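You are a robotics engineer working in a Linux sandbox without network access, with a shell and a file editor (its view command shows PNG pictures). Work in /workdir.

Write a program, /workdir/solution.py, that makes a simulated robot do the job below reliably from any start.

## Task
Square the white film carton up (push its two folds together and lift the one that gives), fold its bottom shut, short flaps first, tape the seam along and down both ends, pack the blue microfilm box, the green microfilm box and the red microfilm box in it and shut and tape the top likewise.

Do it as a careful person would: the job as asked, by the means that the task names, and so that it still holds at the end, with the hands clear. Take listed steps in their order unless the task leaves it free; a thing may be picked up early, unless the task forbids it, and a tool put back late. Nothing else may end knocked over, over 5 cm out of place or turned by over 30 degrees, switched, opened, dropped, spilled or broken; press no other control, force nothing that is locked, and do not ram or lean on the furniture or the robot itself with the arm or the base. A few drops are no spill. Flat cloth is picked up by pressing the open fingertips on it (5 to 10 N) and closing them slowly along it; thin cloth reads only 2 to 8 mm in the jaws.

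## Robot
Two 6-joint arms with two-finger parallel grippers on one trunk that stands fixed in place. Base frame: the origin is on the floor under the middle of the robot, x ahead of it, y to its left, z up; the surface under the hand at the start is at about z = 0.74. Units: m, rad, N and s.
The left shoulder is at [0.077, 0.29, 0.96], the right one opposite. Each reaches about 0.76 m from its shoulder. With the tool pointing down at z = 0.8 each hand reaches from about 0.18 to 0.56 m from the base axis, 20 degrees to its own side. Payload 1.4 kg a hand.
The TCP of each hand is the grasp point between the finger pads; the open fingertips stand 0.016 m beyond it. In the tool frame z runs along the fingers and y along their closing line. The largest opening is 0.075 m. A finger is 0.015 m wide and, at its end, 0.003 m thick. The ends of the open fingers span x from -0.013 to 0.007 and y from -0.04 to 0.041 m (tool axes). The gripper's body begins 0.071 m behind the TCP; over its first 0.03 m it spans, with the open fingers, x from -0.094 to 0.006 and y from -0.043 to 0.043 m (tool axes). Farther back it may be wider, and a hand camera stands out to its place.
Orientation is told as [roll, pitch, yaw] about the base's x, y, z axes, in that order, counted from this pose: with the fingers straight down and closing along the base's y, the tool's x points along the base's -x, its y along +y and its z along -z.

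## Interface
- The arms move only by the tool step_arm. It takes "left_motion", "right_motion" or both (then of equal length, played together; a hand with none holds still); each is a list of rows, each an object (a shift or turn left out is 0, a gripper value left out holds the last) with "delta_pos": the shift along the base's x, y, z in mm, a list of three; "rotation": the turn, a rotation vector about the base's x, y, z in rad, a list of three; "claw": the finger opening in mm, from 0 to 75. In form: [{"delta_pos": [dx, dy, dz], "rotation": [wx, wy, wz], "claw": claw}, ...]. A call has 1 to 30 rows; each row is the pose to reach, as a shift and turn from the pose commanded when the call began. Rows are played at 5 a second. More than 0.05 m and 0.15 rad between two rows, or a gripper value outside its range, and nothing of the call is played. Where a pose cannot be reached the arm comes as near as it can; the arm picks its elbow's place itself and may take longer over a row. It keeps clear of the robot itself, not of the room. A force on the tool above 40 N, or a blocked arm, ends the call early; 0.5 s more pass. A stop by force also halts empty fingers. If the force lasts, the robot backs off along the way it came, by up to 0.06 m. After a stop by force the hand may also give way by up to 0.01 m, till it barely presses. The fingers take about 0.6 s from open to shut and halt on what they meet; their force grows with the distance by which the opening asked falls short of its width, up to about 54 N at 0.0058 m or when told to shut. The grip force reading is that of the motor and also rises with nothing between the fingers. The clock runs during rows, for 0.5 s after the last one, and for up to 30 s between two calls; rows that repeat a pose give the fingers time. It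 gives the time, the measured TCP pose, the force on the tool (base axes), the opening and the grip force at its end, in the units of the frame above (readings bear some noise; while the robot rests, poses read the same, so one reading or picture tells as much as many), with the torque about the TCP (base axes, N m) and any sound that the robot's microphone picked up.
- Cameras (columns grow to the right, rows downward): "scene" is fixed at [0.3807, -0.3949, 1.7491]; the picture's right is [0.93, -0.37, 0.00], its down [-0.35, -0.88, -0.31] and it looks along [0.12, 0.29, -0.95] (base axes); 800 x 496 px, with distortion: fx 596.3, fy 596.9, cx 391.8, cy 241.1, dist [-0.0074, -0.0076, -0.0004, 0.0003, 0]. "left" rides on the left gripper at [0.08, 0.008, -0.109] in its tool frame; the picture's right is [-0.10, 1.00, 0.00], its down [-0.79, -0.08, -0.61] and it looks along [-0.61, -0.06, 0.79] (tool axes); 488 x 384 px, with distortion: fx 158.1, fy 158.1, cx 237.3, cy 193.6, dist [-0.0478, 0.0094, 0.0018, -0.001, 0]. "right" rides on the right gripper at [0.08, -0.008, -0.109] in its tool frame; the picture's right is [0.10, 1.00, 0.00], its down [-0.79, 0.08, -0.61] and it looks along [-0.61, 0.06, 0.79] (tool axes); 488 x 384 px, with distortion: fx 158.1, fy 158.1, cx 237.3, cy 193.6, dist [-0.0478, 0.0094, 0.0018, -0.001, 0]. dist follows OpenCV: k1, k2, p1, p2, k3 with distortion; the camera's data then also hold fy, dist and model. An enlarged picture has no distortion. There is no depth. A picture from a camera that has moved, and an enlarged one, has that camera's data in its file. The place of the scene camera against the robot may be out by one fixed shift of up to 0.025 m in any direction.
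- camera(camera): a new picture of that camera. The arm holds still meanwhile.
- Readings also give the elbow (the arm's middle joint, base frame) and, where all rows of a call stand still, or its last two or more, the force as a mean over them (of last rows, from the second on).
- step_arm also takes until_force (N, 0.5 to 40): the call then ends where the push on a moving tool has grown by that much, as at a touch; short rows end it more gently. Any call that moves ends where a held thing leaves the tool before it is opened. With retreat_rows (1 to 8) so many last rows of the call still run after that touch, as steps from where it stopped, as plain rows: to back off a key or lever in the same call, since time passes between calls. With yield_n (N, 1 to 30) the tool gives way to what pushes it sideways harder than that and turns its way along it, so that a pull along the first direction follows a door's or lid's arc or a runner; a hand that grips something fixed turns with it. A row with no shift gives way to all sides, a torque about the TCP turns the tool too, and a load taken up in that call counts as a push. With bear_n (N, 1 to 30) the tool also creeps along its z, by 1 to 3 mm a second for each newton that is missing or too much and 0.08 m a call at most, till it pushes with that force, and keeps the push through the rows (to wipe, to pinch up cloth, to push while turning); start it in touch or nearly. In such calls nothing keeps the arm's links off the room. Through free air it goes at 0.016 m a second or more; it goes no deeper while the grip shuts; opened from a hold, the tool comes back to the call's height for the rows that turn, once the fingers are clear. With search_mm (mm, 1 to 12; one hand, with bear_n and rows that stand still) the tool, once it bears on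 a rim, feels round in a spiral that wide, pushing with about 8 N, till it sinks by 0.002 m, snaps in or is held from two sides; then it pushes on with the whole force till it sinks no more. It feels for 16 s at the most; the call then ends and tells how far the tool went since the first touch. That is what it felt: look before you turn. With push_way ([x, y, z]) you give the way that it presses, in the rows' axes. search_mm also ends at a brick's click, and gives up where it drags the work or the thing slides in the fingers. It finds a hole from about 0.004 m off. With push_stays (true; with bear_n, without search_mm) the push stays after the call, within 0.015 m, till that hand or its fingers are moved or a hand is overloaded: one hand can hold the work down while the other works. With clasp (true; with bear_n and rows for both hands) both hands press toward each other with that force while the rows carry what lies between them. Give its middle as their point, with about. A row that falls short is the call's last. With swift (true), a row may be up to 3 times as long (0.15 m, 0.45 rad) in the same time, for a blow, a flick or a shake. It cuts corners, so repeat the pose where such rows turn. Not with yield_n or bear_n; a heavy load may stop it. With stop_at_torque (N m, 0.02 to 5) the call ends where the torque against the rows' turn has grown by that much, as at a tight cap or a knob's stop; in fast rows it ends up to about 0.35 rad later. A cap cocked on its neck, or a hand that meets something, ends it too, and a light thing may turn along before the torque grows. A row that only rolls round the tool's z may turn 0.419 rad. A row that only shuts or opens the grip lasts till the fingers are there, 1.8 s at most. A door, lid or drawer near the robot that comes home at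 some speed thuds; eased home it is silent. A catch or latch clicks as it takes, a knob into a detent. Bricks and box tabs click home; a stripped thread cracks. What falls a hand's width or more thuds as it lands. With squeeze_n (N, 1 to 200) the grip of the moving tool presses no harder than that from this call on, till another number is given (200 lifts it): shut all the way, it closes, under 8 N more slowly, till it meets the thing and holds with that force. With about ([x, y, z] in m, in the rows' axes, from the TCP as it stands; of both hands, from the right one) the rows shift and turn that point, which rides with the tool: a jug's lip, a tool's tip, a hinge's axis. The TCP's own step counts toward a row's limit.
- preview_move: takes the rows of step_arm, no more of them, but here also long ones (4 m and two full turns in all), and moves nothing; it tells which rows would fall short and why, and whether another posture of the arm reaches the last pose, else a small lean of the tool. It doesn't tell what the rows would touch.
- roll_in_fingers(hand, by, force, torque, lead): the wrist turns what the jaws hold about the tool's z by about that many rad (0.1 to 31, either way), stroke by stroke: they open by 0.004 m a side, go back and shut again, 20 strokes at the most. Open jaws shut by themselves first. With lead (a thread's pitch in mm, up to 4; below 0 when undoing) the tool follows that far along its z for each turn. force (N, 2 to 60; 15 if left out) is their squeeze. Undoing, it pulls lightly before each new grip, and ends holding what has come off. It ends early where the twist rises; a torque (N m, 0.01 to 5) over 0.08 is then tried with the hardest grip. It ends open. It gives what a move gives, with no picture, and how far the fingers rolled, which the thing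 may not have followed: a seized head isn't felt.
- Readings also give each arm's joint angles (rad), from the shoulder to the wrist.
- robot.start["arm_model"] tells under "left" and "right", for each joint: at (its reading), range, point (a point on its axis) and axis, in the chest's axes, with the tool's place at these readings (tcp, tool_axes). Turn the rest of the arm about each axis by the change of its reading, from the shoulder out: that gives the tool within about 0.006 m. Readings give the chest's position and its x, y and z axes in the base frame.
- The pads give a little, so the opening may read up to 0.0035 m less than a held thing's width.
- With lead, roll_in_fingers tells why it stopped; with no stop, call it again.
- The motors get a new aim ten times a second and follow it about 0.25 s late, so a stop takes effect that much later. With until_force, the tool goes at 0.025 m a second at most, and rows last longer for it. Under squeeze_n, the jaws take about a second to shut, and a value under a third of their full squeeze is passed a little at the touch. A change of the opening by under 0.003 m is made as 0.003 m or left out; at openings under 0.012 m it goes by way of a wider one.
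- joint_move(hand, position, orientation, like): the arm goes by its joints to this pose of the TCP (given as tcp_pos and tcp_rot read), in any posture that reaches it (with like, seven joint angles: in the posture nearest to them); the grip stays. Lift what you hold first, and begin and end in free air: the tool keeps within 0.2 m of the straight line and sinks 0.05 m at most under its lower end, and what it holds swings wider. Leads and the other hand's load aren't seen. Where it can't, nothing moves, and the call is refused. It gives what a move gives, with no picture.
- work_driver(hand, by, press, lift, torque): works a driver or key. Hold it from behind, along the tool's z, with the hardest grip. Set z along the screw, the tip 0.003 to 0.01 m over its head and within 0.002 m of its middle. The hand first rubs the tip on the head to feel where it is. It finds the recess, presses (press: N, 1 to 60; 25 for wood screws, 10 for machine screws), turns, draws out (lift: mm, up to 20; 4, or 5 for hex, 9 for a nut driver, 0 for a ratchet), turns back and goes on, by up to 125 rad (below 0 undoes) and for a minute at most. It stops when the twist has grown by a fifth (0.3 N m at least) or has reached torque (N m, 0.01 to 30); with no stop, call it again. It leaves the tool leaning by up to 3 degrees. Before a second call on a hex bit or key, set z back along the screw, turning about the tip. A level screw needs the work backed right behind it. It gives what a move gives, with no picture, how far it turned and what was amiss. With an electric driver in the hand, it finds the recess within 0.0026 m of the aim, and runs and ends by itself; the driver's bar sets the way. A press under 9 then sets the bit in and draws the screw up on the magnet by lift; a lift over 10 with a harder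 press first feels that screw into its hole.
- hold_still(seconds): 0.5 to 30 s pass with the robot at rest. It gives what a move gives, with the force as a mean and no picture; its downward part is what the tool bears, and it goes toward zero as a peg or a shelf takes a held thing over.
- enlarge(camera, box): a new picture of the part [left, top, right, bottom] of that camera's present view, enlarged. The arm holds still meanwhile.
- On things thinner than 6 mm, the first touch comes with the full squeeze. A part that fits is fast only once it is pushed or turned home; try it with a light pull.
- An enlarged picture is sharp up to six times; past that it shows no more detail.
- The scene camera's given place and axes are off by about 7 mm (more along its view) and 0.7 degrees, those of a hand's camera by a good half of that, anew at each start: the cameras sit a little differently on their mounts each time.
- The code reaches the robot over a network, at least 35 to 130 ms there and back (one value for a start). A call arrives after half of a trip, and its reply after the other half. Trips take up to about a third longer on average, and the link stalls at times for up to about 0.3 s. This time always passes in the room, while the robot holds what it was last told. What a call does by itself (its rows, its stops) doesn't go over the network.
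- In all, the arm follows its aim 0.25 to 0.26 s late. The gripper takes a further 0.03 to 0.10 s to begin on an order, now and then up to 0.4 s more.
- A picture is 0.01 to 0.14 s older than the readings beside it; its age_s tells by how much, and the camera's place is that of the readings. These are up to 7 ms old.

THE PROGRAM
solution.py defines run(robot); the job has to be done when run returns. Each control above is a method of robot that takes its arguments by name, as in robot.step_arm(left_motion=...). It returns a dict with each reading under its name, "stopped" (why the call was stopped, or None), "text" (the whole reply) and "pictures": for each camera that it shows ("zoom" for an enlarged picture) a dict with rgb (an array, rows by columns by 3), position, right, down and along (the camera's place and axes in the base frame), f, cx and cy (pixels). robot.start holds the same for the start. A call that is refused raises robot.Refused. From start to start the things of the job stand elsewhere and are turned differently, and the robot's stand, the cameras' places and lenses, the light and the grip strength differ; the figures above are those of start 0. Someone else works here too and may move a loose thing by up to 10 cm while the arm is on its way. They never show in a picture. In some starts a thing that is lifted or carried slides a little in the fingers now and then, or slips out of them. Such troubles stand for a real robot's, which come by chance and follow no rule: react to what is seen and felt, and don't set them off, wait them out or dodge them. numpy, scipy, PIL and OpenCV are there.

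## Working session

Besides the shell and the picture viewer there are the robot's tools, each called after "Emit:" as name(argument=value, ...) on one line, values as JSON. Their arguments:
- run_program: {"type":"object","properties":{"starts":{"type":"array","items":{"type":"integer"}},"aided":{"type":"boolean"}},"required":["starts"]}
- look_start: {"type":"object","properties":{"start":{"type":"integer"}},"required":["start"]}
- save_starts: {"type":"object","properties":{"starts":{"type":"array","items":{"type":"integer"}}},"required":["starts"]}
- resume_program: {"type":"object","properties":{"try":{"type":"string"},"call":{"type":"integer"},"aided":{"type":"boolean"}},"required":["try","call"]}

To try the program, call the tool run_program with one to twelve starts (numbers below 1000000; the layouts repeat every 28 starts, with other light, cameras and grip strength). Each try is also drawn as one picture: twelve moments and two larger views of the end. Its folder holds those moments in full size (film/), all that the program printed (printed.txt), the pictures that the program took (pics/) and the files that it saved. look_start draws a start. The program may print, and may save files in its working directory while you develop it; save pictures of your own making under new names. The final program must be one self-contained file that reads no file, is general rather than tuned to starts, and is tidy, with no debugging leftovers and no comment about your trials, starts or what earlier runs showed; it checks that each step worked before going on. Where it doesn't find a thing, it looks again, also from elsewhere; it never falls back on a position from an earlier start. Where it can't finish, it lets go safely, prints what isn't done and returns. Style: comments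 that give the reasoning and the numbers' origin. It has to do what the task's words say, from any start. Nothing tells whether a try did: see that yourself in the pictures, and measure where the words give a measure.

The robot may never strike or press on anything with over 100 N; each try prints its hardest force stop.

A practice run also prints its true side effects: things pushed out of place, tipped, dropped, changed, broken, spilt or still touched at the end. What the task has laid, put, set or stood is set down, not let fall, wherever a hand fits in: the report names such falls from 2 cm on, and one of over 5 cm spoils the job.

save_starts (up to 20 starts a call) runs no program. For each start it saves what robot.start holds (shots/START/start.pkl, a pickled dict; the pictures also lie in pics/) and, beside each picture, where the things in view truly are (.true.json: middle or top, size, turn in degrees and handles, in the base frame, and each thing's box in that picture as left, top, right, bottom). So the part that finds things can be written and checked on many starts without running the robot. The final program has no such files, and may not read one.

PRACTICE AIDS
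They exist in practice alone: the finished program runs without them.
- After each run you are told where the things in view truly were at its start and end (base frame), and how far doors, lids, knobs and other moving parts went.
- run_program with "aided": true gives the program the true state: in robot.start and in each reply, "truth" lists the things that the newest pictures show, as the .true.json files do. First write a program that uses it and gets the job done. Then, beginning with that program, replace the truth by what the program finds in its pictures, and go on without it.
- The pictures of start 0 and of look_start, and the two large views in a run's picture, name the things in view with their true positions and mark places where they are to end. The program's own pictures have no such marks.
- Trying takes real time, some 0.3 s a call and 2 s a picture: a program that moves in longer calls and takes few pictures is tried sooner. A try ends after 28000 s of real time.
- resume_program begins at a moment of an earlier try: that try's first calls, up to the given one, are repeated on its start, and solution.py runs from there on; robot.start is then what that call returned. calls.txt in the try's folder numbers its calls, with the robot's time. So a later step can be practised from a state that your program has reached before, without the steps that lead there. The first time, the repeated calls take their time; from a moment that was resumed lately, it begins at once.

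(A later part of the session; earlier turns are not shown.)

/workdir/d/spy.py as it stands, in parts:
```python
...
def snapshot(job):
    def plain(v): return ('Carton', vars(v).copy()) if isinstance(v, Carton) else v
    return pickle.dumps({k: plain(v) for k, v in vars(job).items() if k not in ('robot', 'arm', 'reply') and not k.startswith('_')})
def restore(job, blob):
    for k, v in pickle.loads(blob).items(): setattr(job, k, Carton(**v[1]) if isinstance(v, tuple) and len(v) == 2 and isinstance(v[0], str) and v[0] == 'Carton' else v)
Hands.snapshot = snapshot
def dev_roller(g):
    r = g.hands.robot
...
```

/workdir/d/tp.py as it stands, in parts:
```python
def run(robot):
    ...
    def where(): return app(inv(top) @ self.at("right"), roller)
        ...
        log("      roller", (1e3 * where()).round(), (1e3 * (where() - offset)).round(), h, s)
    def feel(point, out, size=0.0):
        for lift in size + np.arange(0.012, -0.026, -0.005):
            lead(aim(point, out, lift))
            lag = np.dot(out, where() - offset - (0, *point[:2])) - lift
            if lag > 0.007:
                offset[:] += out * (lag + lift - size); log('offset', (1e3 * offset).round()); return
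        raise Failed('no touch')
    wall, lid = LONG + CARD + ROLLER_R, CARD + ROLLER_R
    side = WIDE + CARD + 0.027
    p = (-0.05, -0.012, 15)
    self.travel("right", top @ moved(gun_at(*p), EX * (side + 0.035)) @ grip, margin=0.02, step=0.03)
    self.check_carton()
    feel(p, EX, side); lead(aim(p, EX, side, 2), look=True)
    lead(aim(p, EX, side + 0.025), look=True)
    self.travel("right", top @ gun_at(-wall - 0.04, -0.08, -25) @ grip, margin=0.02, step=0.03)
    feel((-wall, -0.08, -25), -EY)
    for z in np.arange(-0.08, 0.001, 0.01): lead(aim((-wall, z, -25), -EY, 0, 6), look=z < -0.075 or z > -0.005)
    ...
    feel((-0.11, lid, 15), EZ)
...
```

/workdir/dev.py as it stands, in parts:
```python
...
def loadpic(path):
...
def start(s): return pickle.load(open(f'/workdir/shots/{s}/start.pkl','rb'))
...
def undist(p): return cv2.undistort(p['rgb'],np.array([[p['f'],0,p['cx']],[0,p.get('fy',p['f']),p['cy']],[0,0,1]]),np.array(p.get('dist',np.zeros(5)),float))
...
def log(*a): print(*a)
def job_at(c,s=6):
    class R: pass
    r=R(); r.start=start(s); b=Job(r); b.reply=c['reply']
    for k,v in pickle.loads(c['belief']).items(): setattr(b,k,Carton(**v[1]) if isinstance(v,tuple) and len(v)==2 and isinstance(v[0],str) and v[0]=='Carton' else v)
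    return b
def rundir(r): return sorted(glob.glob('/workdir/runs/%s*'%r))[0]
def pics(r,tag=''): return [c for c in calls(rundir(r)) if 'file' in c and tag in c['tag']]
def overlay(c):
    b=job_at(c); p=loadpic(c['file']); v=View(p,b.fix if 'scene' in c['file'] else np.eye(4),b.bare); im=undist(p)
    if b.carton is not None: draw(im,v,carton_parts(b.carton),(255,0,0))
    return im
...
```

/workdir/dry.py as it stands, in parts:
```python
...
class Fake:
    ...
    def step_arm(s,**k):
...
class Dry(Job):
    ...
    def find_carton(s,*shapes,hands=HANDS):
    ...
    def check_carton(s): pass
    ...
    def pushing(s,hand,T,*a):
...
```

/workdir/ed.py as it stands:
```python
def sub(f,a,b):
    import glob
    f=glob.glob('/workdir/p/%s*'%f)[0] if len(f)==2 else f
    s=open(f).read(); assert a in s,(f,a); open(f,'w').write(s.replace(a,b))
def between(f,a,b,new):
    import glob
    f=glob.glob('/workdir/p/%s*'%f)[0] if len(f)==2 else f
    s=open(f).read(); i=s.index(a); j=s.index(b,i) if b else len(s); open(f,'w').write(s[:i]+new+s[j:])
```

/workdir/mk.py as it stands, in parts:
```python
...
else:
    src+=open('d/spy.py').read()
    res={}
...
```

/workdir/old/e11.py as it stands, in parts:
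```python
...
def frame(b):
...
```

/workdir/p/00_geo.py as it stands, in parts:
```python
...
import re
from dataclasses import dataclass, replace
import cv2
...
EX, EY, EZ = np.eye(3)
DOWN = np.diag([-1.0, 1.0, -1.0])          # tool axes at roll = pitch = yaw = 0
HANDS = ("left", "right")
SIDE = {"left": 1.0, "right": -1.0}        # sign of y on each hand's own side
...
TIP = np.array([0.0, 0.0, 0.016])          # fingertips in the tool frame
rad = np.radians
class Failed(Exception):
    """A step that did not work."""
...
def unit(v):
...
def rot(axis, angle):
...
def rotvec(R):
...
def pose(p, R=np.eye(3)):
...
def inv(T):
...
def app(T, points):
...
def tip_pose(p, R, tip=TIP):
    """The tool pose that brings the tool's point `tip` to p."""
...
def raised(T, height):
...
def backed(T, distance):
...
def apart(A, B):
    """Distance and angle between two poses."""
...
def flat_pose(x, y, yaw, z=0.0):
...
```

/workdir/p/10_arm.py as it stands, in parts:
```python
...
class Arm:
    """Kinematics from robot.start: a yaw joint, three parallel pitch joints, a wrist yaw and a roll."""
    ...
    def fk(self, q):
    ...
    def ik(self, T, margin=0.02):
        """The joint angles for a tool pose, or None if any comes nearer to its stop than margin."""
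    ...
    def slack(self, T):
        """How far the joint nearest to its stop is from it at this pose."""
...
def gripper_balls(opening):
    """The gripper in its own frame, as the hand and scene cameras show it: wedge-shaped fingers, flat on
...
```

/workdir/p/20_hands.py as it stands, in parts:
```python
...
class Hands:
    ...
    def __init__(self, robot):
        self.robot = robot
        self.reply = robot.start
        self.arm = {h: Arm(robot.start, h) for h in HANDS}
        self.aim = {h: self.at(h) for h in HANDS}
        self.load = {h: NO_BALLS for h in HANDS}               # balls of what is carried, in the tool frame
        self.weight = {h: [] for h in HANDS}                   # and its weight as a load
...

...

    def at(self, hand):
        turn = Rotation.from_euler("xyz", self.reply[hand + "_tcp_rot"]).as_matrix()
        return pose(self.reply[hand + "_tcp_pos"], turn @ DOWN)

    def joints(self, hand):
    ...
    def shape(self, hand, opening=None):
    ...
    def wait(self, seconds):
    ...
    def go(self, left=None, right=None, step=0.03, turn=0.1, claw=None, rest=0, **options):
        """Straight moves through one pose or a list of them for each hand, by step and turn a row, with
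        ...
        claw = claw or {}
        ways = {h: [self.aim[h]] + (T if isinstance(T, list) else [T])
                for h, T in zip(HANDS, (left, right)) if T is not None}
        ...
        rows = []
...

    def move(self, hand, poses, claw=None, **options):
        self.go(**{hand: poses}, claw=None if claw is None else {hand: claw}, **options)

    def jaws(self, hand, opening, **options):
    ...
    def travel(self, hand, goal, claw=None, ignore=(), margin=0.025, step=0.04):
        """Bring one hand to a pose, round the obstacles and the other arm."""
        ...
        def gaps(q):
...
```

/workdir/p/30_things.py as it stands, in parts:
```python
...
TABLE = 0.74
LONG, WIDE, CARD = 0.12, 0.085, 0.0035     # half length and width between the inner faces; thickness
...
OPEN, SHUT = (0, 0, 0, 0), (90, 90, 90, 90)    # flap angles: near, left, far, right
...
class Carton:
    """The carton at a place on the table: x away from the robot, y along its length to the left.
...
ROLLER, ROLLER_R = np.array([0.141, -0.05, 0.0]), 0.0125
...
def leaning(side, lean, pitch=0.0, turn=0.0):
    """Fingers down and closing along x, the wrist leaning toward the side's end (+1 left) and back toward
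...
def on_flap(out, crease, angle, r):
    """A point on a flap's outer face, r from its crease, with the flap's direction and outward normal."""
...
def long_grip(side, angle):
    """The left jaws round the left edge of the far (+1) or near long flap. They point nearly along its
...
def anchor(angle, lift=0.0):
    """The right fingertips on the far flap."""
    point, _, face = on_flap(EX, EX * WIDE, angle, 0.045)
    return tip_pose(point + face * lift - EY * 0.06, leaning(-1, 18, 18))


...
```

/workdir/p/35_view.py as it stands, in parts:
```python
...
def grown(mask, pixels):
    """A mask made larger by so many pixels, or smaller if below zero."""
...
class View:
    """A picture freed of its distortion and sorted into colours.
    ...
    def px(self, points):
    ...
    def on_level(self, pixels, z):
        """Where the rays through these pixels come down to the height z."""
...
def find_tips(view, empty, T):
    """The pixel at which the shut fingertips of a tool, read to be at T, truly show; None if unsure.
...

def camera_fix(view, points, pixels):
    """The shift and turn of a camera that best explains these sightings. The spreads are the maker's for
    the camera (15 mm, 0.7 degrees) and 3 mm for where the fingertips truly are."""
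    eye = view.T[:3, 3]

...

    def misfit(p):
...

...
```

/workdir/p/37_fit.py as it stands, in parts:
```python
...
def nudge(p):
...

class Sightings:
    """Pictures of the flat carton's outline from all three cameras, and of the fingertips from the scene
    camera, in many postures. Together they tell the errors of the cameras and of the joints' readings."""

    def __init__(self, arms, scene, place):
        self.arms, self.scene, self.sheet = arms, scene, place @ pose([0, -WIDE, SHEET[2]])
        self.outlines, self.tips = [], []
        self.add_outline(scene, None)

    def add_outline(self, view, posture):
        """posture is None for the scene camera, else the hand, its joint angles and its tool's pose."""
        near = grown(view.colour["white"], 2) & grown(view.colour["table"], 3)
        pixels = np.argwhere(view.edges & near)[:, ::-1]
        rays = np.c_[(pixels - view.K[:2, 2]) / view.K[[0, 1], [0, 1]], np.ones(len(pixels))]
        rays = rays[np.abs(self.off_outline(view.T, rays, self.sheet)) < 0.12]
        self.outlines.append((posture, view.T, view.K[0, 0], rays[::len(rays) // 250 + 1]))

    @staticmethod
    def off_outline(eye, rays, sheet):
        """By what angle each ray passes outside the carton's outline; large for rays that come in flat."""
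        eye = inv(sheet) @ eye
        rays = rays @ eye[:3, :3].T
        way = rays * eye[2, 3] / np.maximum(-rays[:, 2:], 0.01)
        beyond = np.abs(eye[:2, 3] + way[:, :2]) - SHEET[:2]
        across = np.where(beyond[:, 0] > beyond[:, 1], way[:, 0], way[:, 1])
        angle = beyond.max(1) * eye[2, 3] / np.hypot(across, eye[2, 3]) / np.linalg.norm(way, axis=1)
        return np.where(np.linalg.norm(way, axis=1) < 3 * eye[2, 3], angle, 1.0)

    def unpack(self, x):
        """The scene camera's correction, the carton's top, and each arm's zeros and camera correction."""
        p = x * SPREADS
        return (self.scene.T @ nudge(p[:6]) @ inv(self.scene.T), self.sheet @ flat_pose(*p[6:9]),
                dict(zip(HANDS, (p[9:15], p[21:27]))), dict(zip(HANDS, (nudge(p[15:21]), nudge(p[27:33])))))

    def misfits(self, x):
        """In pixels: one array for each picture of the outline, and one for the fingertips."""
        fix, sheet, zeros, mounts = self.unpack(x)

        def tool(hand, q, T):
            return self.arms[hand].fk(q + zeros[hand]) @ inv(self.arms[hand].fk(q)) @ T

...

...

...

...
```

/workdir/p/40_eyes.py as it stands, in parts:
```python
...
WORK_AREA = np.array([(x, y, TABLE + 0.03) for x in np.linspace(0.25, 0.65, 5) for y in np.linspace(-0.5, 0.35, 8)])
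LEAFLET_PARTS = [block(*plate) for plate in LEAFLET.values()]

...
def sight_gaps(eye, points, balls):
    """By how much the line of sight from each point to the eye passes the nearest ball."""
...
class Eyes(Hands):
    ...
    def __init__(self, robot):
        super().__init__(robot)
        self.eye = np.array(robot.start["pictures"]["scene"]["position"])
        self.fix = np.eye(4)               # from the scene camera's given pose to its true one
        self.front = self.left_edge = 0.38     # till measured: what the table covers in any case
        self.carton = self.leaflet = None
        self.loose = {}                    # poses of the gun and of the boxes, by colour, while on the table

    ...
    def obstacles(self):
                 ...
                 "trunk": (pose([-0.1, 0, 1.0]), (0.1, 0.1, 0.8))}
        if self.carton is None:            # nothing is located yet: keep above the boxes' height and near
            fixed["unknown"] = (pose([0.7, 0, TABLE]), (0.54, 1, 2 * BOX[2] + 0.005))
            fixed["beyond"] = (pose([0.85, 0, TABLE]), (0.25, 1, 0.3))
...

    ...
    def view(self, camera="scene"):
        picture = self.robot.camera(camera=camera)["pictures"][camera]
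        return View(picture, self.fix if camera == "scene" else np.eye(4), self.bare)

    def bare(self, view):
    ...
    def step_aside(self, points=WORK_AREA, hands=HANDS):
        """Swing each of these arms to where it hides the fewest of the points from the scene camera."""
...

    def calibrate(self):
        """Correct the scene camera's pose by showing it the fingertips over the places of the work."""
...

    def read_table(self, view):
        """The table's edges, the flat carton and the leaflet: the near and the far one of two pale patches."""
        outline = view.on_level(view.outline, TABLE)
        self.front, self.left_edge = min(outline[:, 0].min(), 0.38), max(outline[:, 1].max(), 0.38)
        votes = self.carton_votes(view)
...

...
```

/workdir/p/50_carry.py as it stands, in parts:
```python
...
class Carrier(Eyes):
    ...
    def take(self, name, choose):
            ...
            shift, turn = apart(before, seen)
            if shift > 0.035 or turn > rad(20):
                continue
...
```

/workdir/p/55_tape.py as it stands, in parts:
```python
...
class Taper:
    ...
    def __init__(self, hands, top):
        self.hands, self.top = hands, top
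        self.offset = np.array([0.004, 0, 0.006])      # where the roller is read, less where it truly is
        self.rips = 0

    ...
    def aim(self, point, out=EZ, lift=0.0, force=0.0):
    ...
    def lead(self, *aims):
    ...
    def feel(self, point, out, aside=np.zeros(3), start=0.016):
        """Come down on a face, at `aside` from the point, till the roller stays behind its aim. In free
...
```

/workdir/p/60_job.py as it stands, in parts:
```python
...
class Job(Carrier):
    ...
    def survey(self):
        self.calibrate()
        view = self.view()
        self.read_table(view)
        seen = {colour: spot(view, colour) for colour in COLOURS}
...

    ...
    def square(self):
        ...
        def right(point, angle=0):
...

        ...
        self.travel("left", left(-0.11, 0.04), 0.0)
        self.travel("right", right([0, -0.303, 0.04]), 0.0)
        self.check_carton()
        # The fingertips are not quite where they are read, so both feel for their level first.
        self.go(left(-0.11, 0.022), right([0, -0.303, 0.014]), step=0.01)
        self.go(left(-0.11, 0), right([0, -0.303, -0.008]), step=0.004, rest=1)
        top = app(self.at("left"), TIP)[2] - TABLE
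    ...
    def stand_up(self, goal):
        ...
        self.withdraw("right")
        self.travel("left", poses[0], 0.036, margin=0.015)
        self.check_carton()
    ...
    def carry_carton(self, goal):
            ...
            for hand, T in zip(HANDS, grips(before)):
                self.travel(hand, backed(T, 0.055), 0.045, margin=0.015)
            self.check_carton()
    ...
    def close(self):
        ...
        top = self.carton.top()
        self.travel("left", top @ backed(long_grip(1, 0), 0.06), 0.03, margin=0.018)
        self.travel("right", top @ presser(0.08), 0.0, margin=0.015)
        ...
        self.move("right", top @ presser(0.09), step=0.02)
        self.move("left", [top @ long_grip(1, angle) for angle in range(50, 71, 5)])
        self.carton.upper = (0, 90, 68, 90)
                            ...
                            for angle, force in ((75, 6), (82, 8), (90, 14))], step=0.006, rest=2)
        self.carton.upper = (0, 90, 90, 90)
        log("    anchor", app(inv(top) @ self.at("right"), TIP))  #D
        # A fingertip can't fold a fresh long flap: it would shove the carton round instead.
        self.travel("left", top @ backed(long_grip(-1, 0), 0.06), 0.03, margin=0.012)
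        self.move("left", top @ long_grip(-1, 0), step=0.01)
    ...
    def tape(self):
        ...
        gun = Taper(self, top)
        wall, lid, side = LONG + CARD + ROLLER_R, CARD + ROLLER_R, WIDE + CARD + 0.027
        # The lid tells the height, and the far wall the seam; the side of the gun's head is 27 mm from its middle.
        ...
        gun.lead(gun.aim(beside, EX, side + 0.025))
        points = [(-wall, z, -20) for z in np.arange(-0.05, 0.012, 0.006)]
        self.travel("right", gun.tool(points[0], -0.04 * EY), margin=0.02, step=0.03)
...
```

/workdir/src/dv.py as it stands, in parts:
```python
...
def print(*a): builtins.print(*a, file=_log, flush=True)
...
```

View /workdir/v/a.jpg

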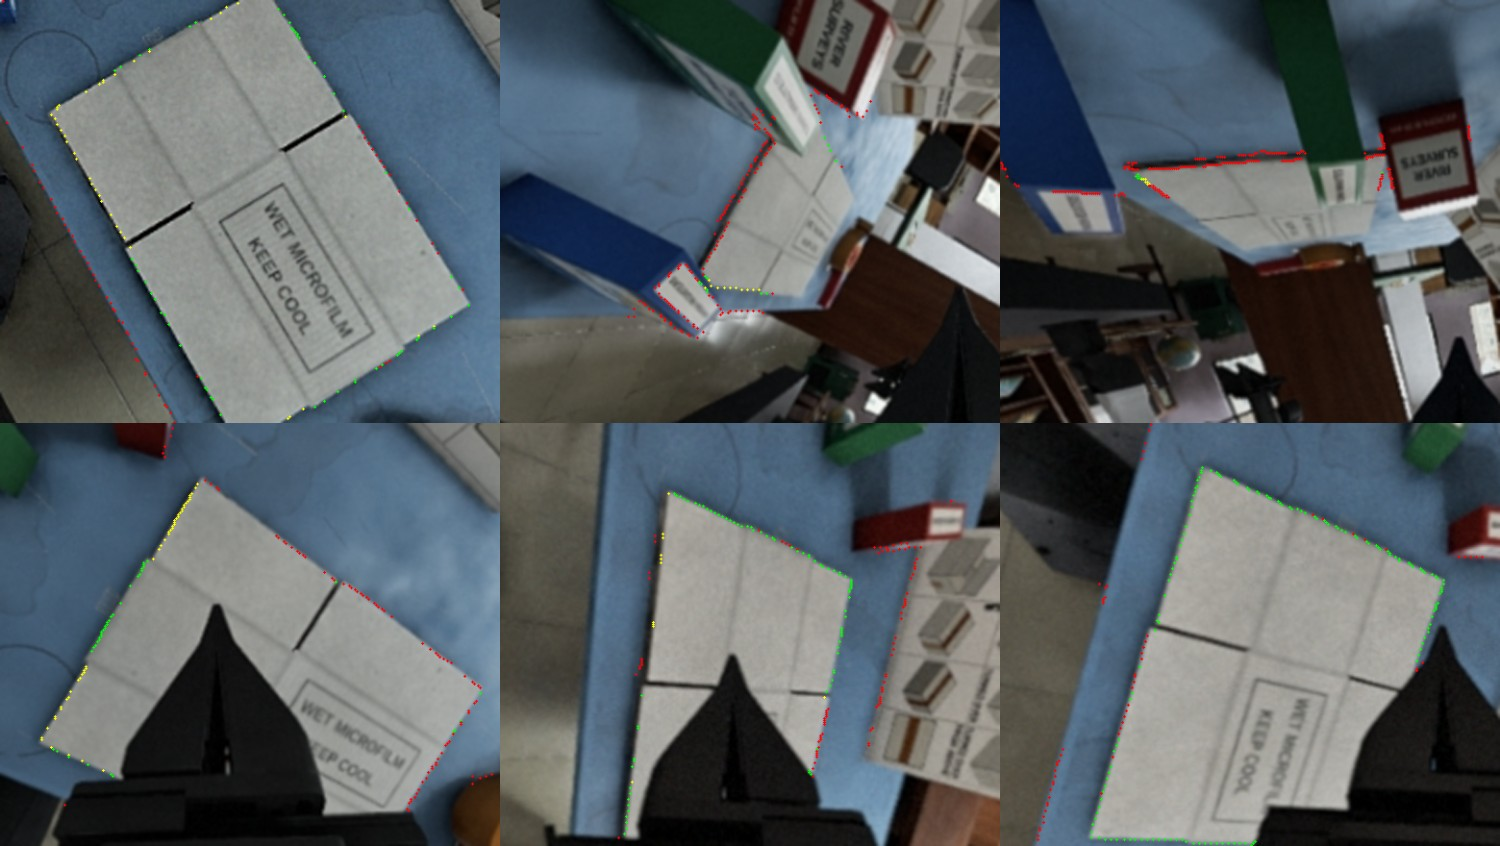

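```bash
cd /workdir && cp -r p p_bak086 && python3 - <<'E'
from ed import *
between('37','class Sightings:',None,'''class Sightings:
    """Pictures of the flat carton's outline from all three cameras, and of the fingertips from the scene
    camera, in many postures. Together they tell the errors of the cameras and of the joints' readings."""

    def __init__(self, arms, scene, place):
        self.arms, self.scene, self.sheet = arms, scene, place @ pose([0, -WIDE, SHEET[2]])
        self.outlines, self.tips = [], []
        self.add_outline(scene, None)

    def add_outline(self, view, posture):
        """posture is None for the scene camera, else the hand, its joint angles and its tool's pose."""
        card = grown(grown(view.colour["white"], -3), 4)
        pixels = np.argwhere(view.edges & card & ~grown(card, -4) & grown(view.colour["table"], 7))[:, ::-1]
        rays = np.c_[(pixels - view.K[:2, 2]) / view.K[[0, 1], [0, 1]], np.ones(len(pixels))]
        rays = rays[np.abs(self.off_outline(view.T, rays, self.sheet)) < (0.25 if posture else 0.01)]
        self.outlines.append((posture, view.T, view.K[0, 0], rays[::len(rays) // 250 + 1]))

    @staticmethod
    def off_outline(eye, rays, sheet):
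        """By what angle each ray passes outside the carton's outline; large for rays that come in flat."""
        eye = inv(sheet) @ eye
        rays = rays @ eye[:3, :3].T
        way = rays * eye[2, 3] / np.maximum(-rays[:, 2:], 0.01)
        points, length = eye[:2, 3] + way[:, :2], np.linalg.norm(way, axis=1)
        beyond = np.abs(points) - SHEET[:2]
        beyond[:, 0] += CARD * (points[:, 1] > LONG - WIDE)        # the short flaps end a little sooner
        across = np.where(beyond[:, 0] > beyond[:, 1], way[:, 0], way[:, 1])
        return np.where(length < 2.5 * eye[2, 3], beyond.max(1) * eye[2, 3] / np.hypot(across, eye[2, 3]) / length, 1.0)

    def unpack(self, x):
        """The scene camera's correction, the carton's top, and each arm's zeros and camera correction."""
        p = x * SPREADS
        return (self.scene.T @ nudge(p[:6]) @ inv(self.scene.T), self.sheet @ flat_pose(*p[6:9]),
                dict(zip(HANDS, (p[9:15], p[21:27]))), dict(zip(HANDS, (nudge(p[15:21]), nudge(p[27:33])))))

    def misfits(self, x):
        """In pixels: one array for each picture of the outline, and one for the fingertips."""
        fix, sheet, zeros, mounts = self.unpack(x)

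        def tool(hand, q, T):
            return self.arms[hand].fk(q + zeros[hand]) @ inv(self.arms[hand].fk(q)) @ T

        outlines = [f * self.off_outline(tool(*at) @ mounts[at[0]] @ inv(at[2]) @ eye if at else fix @ eye, rays, sheet)
                    for at, eye, f, rays in self.outlines]
        return outlines, np.array([self.scene.px(app(inv(fix) @ tool(*at), TIP)) - pixel for at, pixel in self.tips])

    def solve(self):
        """The fingertips alone give the start; then stray edges are shut out in rounds. An outline has much
        the same error all along a side, so its pixels count little each."""
        x = np.zeros(len(SPREADS))
        for gate in (0.01, 20, 10, 5, 2.5):
            used = [np.abs(misfit) < gate for misfit in self.misfits(x)[0]]
            used[0][:] = True

            def weighed(x):
                outlines, tips = self.misfits(x)
                rims = np.concatenate([misfit[use] for misfit, use in zip(outlines, used)])
                soft = max(gate / 3, 0.8)
                return np.r_[0.3 * soft * np.arcsinh(rims / soft), 1.5 * np.arcsinh(tips.ravel() / 1.5), x]

            x = least_squares(weighed, x, max_nfev=8).x
        return x
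''')
between('35','\n\ndef camera_fix',None,'')
# hands
sub('20','''        self.arm = {h: Arm(robot.start, h) for h in HANDS}
        self.aim = {h: self.at(h) for h in HANDS}
''','''        # The robot's own model of each arm gives poses as they are read and told. Ours gives them as they
        # truly are, once the zeros of its joints are known; all but `read` and `told` goes by ours.
        self.model = {h: Arm(robot.start, h) for h in HANDS}
        self.arm = {h: Arm(robot.start, h) for h in HANDS}
        self.told = {h: self.read(h) for h in HANDS}
        self.aim = dict(self.told)
''')
sub('20','''    def at(self, hand):
        turn = Rotation.from_euler("xyz", self.reply[hand + "_tcp_rot"]).as_matrix()
        return pose(self.reply[hand + "_tcp_pos"], turn @ DOWN)
''','''    def read(self, hand):
        turn = Rotation.from_euler("xyz", self.reply[hand + "_tcp_rot"]).as_matrix()
        return pose(self.reply[hand + "_tcp_pos"], turn @ DOWN)

    def at(self, hand):
        q = self.joints(hand)
        return self.arm[hand].fk(q) @ inv(self.model[hand].fk(q)) @ self.read(hand)

    def as_read(self, hand, T):
        q = self.arm[hand].ik(T, -1.0)
        if q is None:
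            raise Failed("a pose is out of reach")
        return self.model[hand].fk(q)

    def set_zeros(self, hand, zeros):
        self.arm[hand].at = self.model[hand].at - zeros
        self.aim[hand] = self.at(hand)
''')
between('20','        ways = {h: [self.aim[h]] + (T if','    def move(','''        goals = {h: T if isinstance(T, list) else [T] for h, T in zip(HANDS, (left, right)) if T is not None}
        ways = {h: [self.told[h]] + [self.as_read(h, T) for T in goals[h]] for h in goals}
        count = max([len(w) for w in ways.values()] + [2])
        ways.update({h: [self.told[h]] * count for h in claw if h not in ways})
        rows = []
        for k in range(count - 1):
            n = max(1, math.ceil(max(max(np.divide(apart(w[k], w[k + 1]), (step, turn))) for w in ways.values())))
            rows += [{h: between(w[k], w[k + 1], (i + 1) / n) for h, w in ways.items()} for i in range(n)]
        rows += rows[-1:] * rest
        self.heard = ""
        while rows:
            motion = {h + "_motion": [{"delta_pos": (1e3 * (row[h][:3, 3] - self.told[h][:3, 3])).tolist(),
                                       "rotation": rotvec(row[h][:3, :3] @ self.told[h][:3, :3].T).tolist(),
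                                       **({"claw": 1e3 * claw[h]} if h in claw else {})} for row in rows[:30]]
                      for h in ways}
            self.reply = self.robot.step_arm(**motion, **options)
            self.heard += str(self.reply.get("heard", ""))
            self.aim.update({h: self.at(h) for h in goals})
            why = self.reply["stopped"] or ("out of reach" if "out of reach" in self.reply["text"] else None)
            if why is None:
                self.told.update(rows[:30][-1])
                rows = rows[30:]
                continue
            # After a stop the robot counts on from where the tools are.
            self.told.update({h: self.read(h) for h in ways})
            if "left the tool" not in why or any(len(self.load[h]) for h in ways):
                raise Failed("a move was cut short: " + why)
            # A flap sliding off an empty hand counts as a lost load, too; that move simply goes on.
            rows = rows[int(re.search(r"row (\\d+)", why).group(1)) - 1:]
            rows = [{h: between(self.told[h], rows[0][h], f) for h in ways} for f in (0.33, 0.67)] + rows
        self.aim.update({h: goals[h][-1] for h in goals})

''')
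sub('40','''        self.eye = np.array(robot.start["pictures"]["scene"]["position"])
        self.fix = np.eye(4)               # from the scene camera's given pose to its true one
''','''        self.eye = np.array(robot.start["pictures"]["scene"]["position"])
        # From each camera's given pose to its true one; for a hand's camera in the tool frame.
        self.fix = {camera: np.eye(4) for camera in ("scene", *HANDS)}
''')
sub('40','''        return View(picture, self.fix if camera == "scene" else np.eye(4), self.bare)
''','''        fix = self.fix[camera] if camera == "scene" else self.at(camera) @ self.fix[camera] @ inv(self.read(camera))
        return View(picture, fix, self.bare)
''')
sub('40','''        if self.carton is None:            # nothing is located yet: keep above the boxes' height and near
''','''        if not self.calibrated:            # nothing is well located yet: keep above the boxes' height and near
''')
sub('40','''        self.carton = self.leaflet = None
''','''        self.calibrated = False
        self.carton = self.leaflet = None
''')
between('40','    def calibrate(self):','    def read_table','''    def postures(self, hand, empty, count=8):
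        """Postures as unlike each other as can be, in which the scene camera sees the fingertips against
        a plain background, and the hand's camera looks down on as much of the carton's outline as it can."""
        plain = cv2.blur((empty.colour["table"] | empty.colour["white"] & empty.open).astype(np.float32), (41, 41))
        outline = app(self.carton.place @ pose(-WIDE * EY), [p * SHEET for p in np.mgrid[-1:2, -1:2, :1].T[0].reshape(-1, 3)])
        arm, room, body, dice, found = self.arm[hand], self.room(), gripper_balls(0.0), np.random.default_rng(0), []
        for _ in range(4000):
            tip = dice.uniform([0.3, -0.15, 0.88], [0.56, 0.35, 1.0]) * [1, SIDE[hand], 1]
            heading, lean, roll = rad(dice.uniform([-120, 15, -180], [120, 85, 180]))
            T = tip_pose(tip, rot(EZ, heading) @ rot(EY, -lean) @ DOWN @ rot(EZ, roll))
            u, v = np.clip(empty.px(tip), 0, np.array(empty.shape[::-1]) - 1).astype(int)
            if plain[v, u] < 0.95 or abs(np.dot(unit(tip - self.eye), T[:3, 2])) > 0.77 or arm.slack(T) < 0.1:
                continue
            balls = arm.balls(arm.ik(T), body)
            hiding = arm.balls(arm.ik(T), body[body[:, 2] < -0.04])
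            if room.gaps(balls).min() > 0.025 and sight_gaps(self.eye, tip[None], hiding)[0] > 0.025:
                rays = outline - app(T, HAND_EYE)
                rays /= np.linalg.norm(rays, axis=1, keepdims=True)
                seen = (rays @ T[:3, :3] @ HAND_SIGHT > 0.64) & (rays[:, 2] < -0.45)
                found.append((seen.sum(), arm.ik(T)))
        found = [q for _, q in sorted(found, key=lambda item: -item[0])[:max(3 * count, len(found) // 3)]]
        chosen = found[:1]
        while 0 < len(chosen) < min(count, len(found)):
            chosen.append(max(found, key=lambda q: np.linalg.norm((q - chosen) * [2, 1.5, 1.5, 1, 1, 0.7], axis=1).min()))
        return [arm.fk(q) for q in sorted(chosen, key=lambda q: q[5])]

    def calibrate(self):
        """The joints' zeros are out by up to some degrees, which puts the fingertips as much as 15 mm from
        where they are read, and the scene camera is out by up to 30 mm. So these are measured first."""
        self.step_aside()
        self.read_table(self.view())
        empty = self.find_carton()
        sightings = Sightings(self.model, empty, self.carton.place)
        for hand in HANDS:
            for T in self.postures(hand, empty):
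                self.travel(hand, T, 0.0)
                self.wait(0.5)
                posture = hand, self.joints(hand), self.read(hand)
                pixel = find_tips(self.view(), empty, self.read(hand))
                if pixel is not None:
                    sightings.tips.append((posture, pixel))
                with suppress(Failed):
                    sightings.add_outline(self.view(hand), posture)
            self.step_aside(hands=[hand])
        self.check_carton()
        if len(sightings.tips) < 5:
            raise Failed("the scene camera does not show the fingertips")
        solution = sightings.solve()
        dev_calibration(self, sightings, solution)  #D
        if np.median(np.linalg.norm(sightings.misfits(solution)[1], axis=1)) > 3:
            raise Failed("the cameras do not agree on where the fingertips are")
        self.fix["scene"], _, zeros, mounts = sightings.unpack(solution)
        for hand in HANDS:
            self.fix[hand] = mounts[hand]
            self.set_zeros(hand, zeros[hand])
        self.calibrated = True

''')
sub('40','''LEAFLET_PARTS = [''','''HAND_EYE, HAND_SIGHT = (0.08, 0, -0.109), (-0.61, 0, 0.79)     # a hand's camera in the tool frame
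LEAFLET_PARTS = [''')
sub('00','from dataclasses','from contextlib import suppress\nfrom dataclasses')
sub('60','''        self.calibrate()
        view = self.view()
''','''        if not self.calibrated:
            self.calibrate()
        self.carton = self.leaflet = None
        view = self.view()
''')
sub('d/spy.py',"if k not in ('robot', 'arm', 'reply') and not k.startswith('_')})","if k not in ('robot', 'arm', 'model', 'reply') and not k.startswith('_')} | {'zeros': {h: job.model[h].at - job.arm[h].at for h in HANDS}})")
sub('d/spy.py',"else v)\nHands.snapshot","else v)\n    for h in HANDS: job.arm[h].at = job.model[h].at - job.zeros[h]\n    del job.zeros\nHands.snapshot")
open('d/spy.py','a').write('''def dev_calibration(job, S, x):
    fix, sheet, z, m = S.unpack(x); o, t = S.misfits(x); eye = S.scene.T[:3, 3]
    log('    eye', (1e3 * (app(fix, eye) - eye)).round(), np.degrees(rotvec(fix[:3, :3])).round(1), 'rim', round(np.median(np.abs(np.concatenate(o))), 2), sum((np.abs(a) < 1.5).sum() for a in o))
    for h in HANDS: log('    ', h, np.degrees(z[h]).round(1), (1e3 * m[h][:3, 3]).round(), 'tips', [round(float(np.hypot(*a)), 1) for (at, _), a in zip(S.tips, t) if at[0] == h])
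''')
sub('dev.py',"    return b\ndef rundir","    if hasattr(b,'zeros'):\n        for h in HANDS: b.arm[h].at=b.model[h].at-b.zeros[h]\n    return b\ndef rundir")
sub('dev.py',"r=R(); r.start=start(s);","r=R(); r.start=pickle.load(open(c['file'].split('/pics')[0]+'/start.pk','rb')) if 'file' in c else start(s);")
sub('dev.py',"def overlay(c):\n    b=job_at(c); p=loadpic(c['file']); v=View(p,b.fix if 'scene' in c['file'] else np.eye(4),b.bare); im=undist(p)","def view_at(c):\n    b=job_at(c); p=loadpic(c['file']); cam=c['file'].split('_')[-1][:-4]\n    if not isinstance(b.fix,dict): return b,p,View(p,b.fix if cam=='scene' else np.eye(4),b.bare)\n    return b,p,View(p,b.fix[cam] if cam=='scene' else b.at(cam)@b.fix[cam]@inv(b.read(cam)),b.bare)\ndef overlay(c):\n    b,p,v=view_at(c); im=undist(p)")
E
cat dry.py
```

```text
# kinematic dry run with perfect perception: reach, clearance and planning for given layouts
exec(open('dev.py').read())
VERB=os.environ.get('V')
def log(*a):
    if VERB: print(*a)
class Refused(Exception): pass
class Fake:
    Refused=Refused
    def __init__(s,st):
        s.start=st; s.r={k:v for k,v in st.items() if k not in('pictures',)}; s.r.update(stopped=None,text=''); s.cmd={h:tool(st,h) for h in HANDS}; s.t=0; s.reset()
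    def reset(s): s.m={h:(99,None) for h in HANDS}; s.g={}; s.aa=9
    def dev_gun(s,*a): pass
    def camera(s,**k): pass
    def hold_still(s,seconds): s.t+=seconds; return s.r
    def step_arm(s,**k):
        j=s.job; room=j.room(); M={h:k[h+'_motion'] for h in HANDS if h+'_motion' in k}; base=dict(s.cmd); s.r=dict(s.r)
        for i in range(len(next(iter(M.values())))):
            s.t+=0.2
            for h,rows in M.items():
                w=rows[i]; T=pose(base[h][:3,3]+np.array(w['delta_pos'])/1e3,cv2.Rodrigues(np.array(w['rotation']))[0]@base[h][:3,:3])
                d,a=apart(T,s.cmd[h]); assert d<0.05 and a<0.15,(d,a)
                s.cmd[h]=T; q=A[h].ik(T,-0.5)
                if q is None: raise Failed('unreachable %s %s'%(h,T[:3,3]))
                mm=np.minimum(q-A[h].lo,A[h].hi-q); s.m[h]=min(s.m[h],(round(np.degrees(mm.min())),int(mm.argmin())+1))
                if 'claw' in w: s.r[h+'_width']=max(w['claw']/1e3,getattr(j,'_w',0) if 'squeeze_n' in k else 0)
                s.r[h+'_tcp_pos']=T[:3,3]; s.r[h+'_tcp_rot']=Rotation.from_matrix(T[:3,:3]@DOWN).as_euler('xyz'); s.r[h+'_joint angles']=np.insert(q,2,0)
                B=A[h].balls(q,gripper_balls(s.r[h+'_width'])); n=len(gripper_balls(0))
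                keep=np.r_[gripper_balls(0)[:,2]<-0.06,np.ones(len(B)-n,bool)]
                for nme,g in zip(room.names,room.gaps(B[keep])): key=h[0]+':'+nme.split()[0]; s.g[key]=min(s.g.get(key,9),g)
            Bs=[A[h].balls(np.array(s.r[h+'_joint angles'])[JOINTS],gripper_balls(0.02)) for h in HANDS]; s.aa=min(s.aa,ball_gap(*Bs))
        s.t+=0.5; s.r['heard']=''; return s.r
class Dry(Job):
    def view(s,camera='scene'): return s
    def calibrate(s): pass
    def find_carton(s,*shapes,hands=HANDS):
        if shapes: s.carton=shapes[0]
        s.step_aside(np.vstack(carton_parts(s.carton)),hands)
    def check_carton(s): pass
    def check_boxes(s,v): pass
    def survey(s): s.step_aside()
    def take(s,name,choose): s._w=KINDS[name].width; Job.take(s,name,choose); s._w=0
    def catch_up(s,e): pass
    def grip_flaps(s,*h): s.go(claw=dict.fromkeys(h,0.003))
    def pushing(s,hand,T,*a):
        P=Job.pushing(s,hand,T,*a); s.__dict__.setdefault('_c',[]).append((P,T)); s._c=s._c[-60:]; return P
    def at(s,hand):
        X=Job.at(s,hand)
        for P,T in s.__dict__.get('_c',[])[::-1]:
            if np.allclose(P,X,atol=1e-6): return T
        return X
    def check_tape(s): pass
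    def measure_gun(s,*a): return 0.0
def _feel(s,point,out,aside=np.zeros(3),start=0.016):
    for l in (start,-0.01): s.lead(s.hands.pushing('right',s.tool(point,aside+out*l)))
def _lay(s,points,out,total):
    if total==5: points=points[:4]
    if total==15: points=[p for p in points if p[0]<0.115]
    for p in points: s.lead(s.aim(p,out,0,ROLLER_FORCE))
    return points[-1] if total!=18 else points[5]
Taper.feel=_feel; Taper.lay=_lay
def dev_roller(s): return ''
def spot(view,name,near=None): return near
LAY=pickle.load(open(os.environ.get('L','layouts0.pkl'),'rb'))
def dry(n,first=0,last=99,quiet=False):
    L=LAY[n]; r=Fake(start(n)); j=Dry(r); r.job=j; j.front,j.left_edge=float(os.environ.get('E',L['front'])),L['left']; j.leaflet=L['leaflet']; j.carton=Carton(L['carton'],square=FLAT); j.loose=dict(L['loose'])
    for k,(name,step) in enumerate(j.steps()):
        if k>last: break
        r.reset(); t=time.time(); err=''
        try: step()
        except Failed as e: err='FAILED '+str(e)
        g={k:round(v*1e3) for k,v in r.g.items() if v<0.012}
        if k>=first and (not quiet or err or g or min(m[0] for m in r.m.values())<3): print(n,k,name[:22],'t=%.0f cpu=%.1f'%(r.t,time.time()-t),*[r.m[h] for h in HANDS],'arms %.0f'%(r.aa*1e3),g,err)
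        if err: return j
    return j
if __name__=='__main__':
    for n in sys.argv[1].split(',') if sys.argv[1]!='all' else sorted(LAY): dry(int(n),*map(int,sys.argv[2:]),quiet=bool(os.environ.get('Q')))
```

```bash
cd /workdir && python3 - <<'E'
from ed import *
sub('60','''        self.carton = self.leaflet = None
        view = self.view()
''','''        view = self.view()
''')
sub('40','''        outline = view.on_level(view.outline, TABLE)
''','''        self.carton = self.leaflet = None
        outline = view.on_level(view.outline, TABLE)
''')
sub('dry.py',"r.job=j; j.front","r.job=j; j.calibrated=True; j.front")
E
cat > t1.py <<'E'
exec(open('dev.py').read())
for x in (0.43,0.48):
  for lower in (OPEN,SHUT):
    top=Carton(flat_pose(x,-0.16,rad(3),TABLE),True,lower=lower).top()
    for lean in (0,10,18):
        print(x,lower[0],lean,[(pitch,round(np.degrees(min(A['right'].slack(top@tip_pose(on_flap(EX,EX*WIDE,a,0.058)[0]+EZ*l-EY*0.06,leaning(-1,lean,pitch))) for a,l in((72,0.02),(90,-0.012)))))) for pitch in (-10,-5,0,5,10,18)])
E
python3 t1.py
```

```text
0.43 0 0 [(-10, -57), (-5, -57), (0, -57), (5, 7), (10, 15), (18, 25)]
0.43 0 10 [(-10, -57), (-5, -57), (0, 1), (5, 9), (10, 17), (18, 30)]
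0.43 0 18 [(-10, -57), (-5, -57), (0, 2), (5, 10), (10, 18), (18, 30)]
0.43 90 0 [(-10, 2), (-5, 10), (0, 18), (5, 26), (10, 26), (18, 25)]
0.43 90 10 [(-10, 4), (-5, 12), (0, 20), (5, 28), (10, 30), (18, 30)]
0.43 90 18 [(-10, 5), (-5, 13), (0, 21), (5, 28), (10, 34), (18, 34)]
0.48 0 0 [(-10, -57), (-5, -57), (0, -57), (5, -57), (10, 9), (18, 24)]
0.48 0 10 [(-10, -57), (-5, -57), (0, -57), (5, 0), (10, 11), (18, 26)]
0.48 0 18 [(-10, -57), (-5, -57), (0, -57), (5, 2), (10, 12), (18, 26)]
0.48 90 0 [(-10, -57), (-5, -57), (0, 10), (5, 19), (10, 26), (18, 26)]
0.48 90 10 [(-10, -57), (-5, 1), (0, 12), (5, 21), (10, 30), (18, 30)]
0.48 90 18 [(-10, -57), (-5, 2), (0, 12), (5, 21), (10, 30), (18, 34)]
```

```bash
cd /workdir && python3 - <<'E'
from ed import *
sub('30','''    """The right fingertips on the far flap."""
    point, _, face = on_flap(EX, EX * WIDE, angle, 0.045)
    return tip_pose(point + face * lift - EY * 0.06, leaning(-1, 18, 18))''','''    """The right fingertips on the far flap, as upright as the wrist allows, so that their pads bite."""
    point, _, face = on_flap(EX, EX * WIDE, angle, 0.055)
    return tip_pose(point + face * lift - EY * 0.075, leaning(-1, 11, 10))''')
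between('60','        self.move("left", [top @ long_grip(1, angle) for angle in range(50, 71, 5)])','        self.carton.upper = (0, 90, 90, 90)','''        self.move("left", [top @ long_grip(1, angle) for angle in range(50, 76, 5)])
        self.carton.upper = (0, 90, 73, 90)
        # Any steeper, the flap's spring would drive the carton out from under the fingertips.
        self.travel("right", top @ anchor(73, 0.025), margin=0.012)
        self.move("right", self.pushing("right", top @ anchor(73), -6 * EZ), step=0.008, rest=1)
        self.jaws("left", 0.012)
        self.go(raised(top @ backed(long_grip(1, 73), 0.06), 0.004), self.pushing("right", top @ anchor(78), -8 * EZ),
                step=0.01)
        self.move("right", self.pushing("right", top @ anchor(90), -14 * EZ), step=0.006, rest=2)
''')
sub('60','top @ backed(long_grip(1, 0), 0.06), 0.03,','top @ backed(long_grip(1, 0), 0.06), 0.042,')
sub('60','top @ backed(long_grip(-1, 0), 0.06), 0.03,','top @ backed(long_grip(-1, 0), 0.06), 0.042,')
sub('60','self.travel("left", poses[0], 0.036, margin=0.015)','self.travel("left", poses[0], 0.055, margin=0.015)')
sub('60','backed(T, 0.055), 0.045, margin=0.015)','backed(T, 0.055), 0.055, margin=0.015)')
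sub('60','right([0, -0.303, 0.04])','right([0, -0.308, 0.04])')
sub('60','right([0, -0.303, 0.014])','right([0, -0.308, 0.014])')
sub('60','right([0, -0.303, -0.008])','right([0, -0.308, -0.008])')
sub('50','if shift > 0.035 or turn > rad(20):','if shift > 0.035 or turn > rad(20) or self.arm[hand].slack(seen @ grip) < 0.02:')
between('60','        wall, lid, side = LONG','        points = [(-wall, z, -20)','''        wall, lid = LONG + CARD + ROLLER_R, CARD + ROLLER_R
        above = (-0.07, lid, 15)
        self.travel("right", gun.tool(above, [0, 0, 0.035]), margin=0.02, step=0.03)
        self.check_carton()
        gun.feel(above, EZ)
        gun.lead(gun.aim(above, EZ, 0.025))
''')
sub('55','np.array([0.004, 0, 0.006])','np.zeros(3)')
E
Q=1 python3 dry.py 1,2,3 ; python3 dry.py 6 7 8; OPT="{'until':8,'true':1}" python3 mk.py
```

```text
1 4 squaring the carton t=147 cpu=1.7 (5, 4) (14, 4) arms 40 {'r:gun': 6} 
1 5 standing it bottom up t=177 cpu=1.3 (4, 4) (20, 4) arms 202 {'l:carton': -7} 
1 7 folding the bottom shu t=302 cpu=3.4 (4, 4) (4, 4) arms 42 {'l:carton': -9, 'r:carton': -13} 
1 9 pushing it to the midd t=475 cpu=0.4 (99, None) (13, 4) arms 489 {'r:carton': -22} 
1 10 laying it on its side t=503 cpu=0.9 (4, 4) (9, 5) arms 214 {'l:blue': 9} 
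1 11 standing it upright t=536 cpu=1.3 (4, 4) (15, 5) arms 347 {'l:carton': 0} 
1 13 packing the boxes t=619 cpu=2.5 (4, 4) (99, None) arms 356 {'l:carton': -1} 
1 15 folding the top shut t=763 cpu=2.9 (4, 4) (4, 4) arms 42 {'l:carton': -7, 'r:carton': -13} 
2 5 standing it bottom up t=201 cpu=1.0 (3, 4) (21, 4) arms 161 {'l:carton': 10} 
2 7 folding the bottom shu t=330 cpu=3.8 (3, 4) (4, 4) arms 42 {'l:carton': -9, 'r:carton': -13} 
2 9 pushing it to the midd t=501 cpu=0.4 (99, None) (21, 4) arms 479 {'r:carton': -22} 
2 10 laying it on its side t=529 cpu=0.8 (9, 5) (4, 4) arms 219 {'l:green': 9} 
2 13 packing the boxes t=645 cpu=2.3 (5, 4) (99, None) arms 326 {'l:carton': -1} 
2 15 folding the top shut t=799 cpu=3.0 (3, 4) (4, 4) arms 42 {'l:carton': -5, 'r:carton': -13} 
3 5 standing it bottom up t=205 cpu=0.9 (20, 4) (4, 4) arms 154 {'l:carton': 10} 
3 7 folding the bottom shu t=332 cpu=3.6 (12, 5) (4, 4) arms 42 {'l:carton': -9, 'r:carton': -13} 
3 9 pushing it to the midd t=509 cpu=0.5 (99, None) (4, 4) arms 479 {'r:carton': -22} 
3 13 packing the boxes t=652 cpu=2.6 (6, 4) (99, None) arms 338 {'l:carton': -1} 
3 15 folding the top shut t=800 cpu=2.7 (6, 4) (4, 4) arms 42 {'l:carton': -5, 'r:carton': -13} 
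6 7 folding the bottom shu t=330 cpu=3.3 (3, 4) (3, 4) arms 43 {'l:carton': -9, 'r:carton': -13} 
6 8 taping the bottom t=491 cpu=3.3 (21, 4) (4, 4) arms 20 {} 
```

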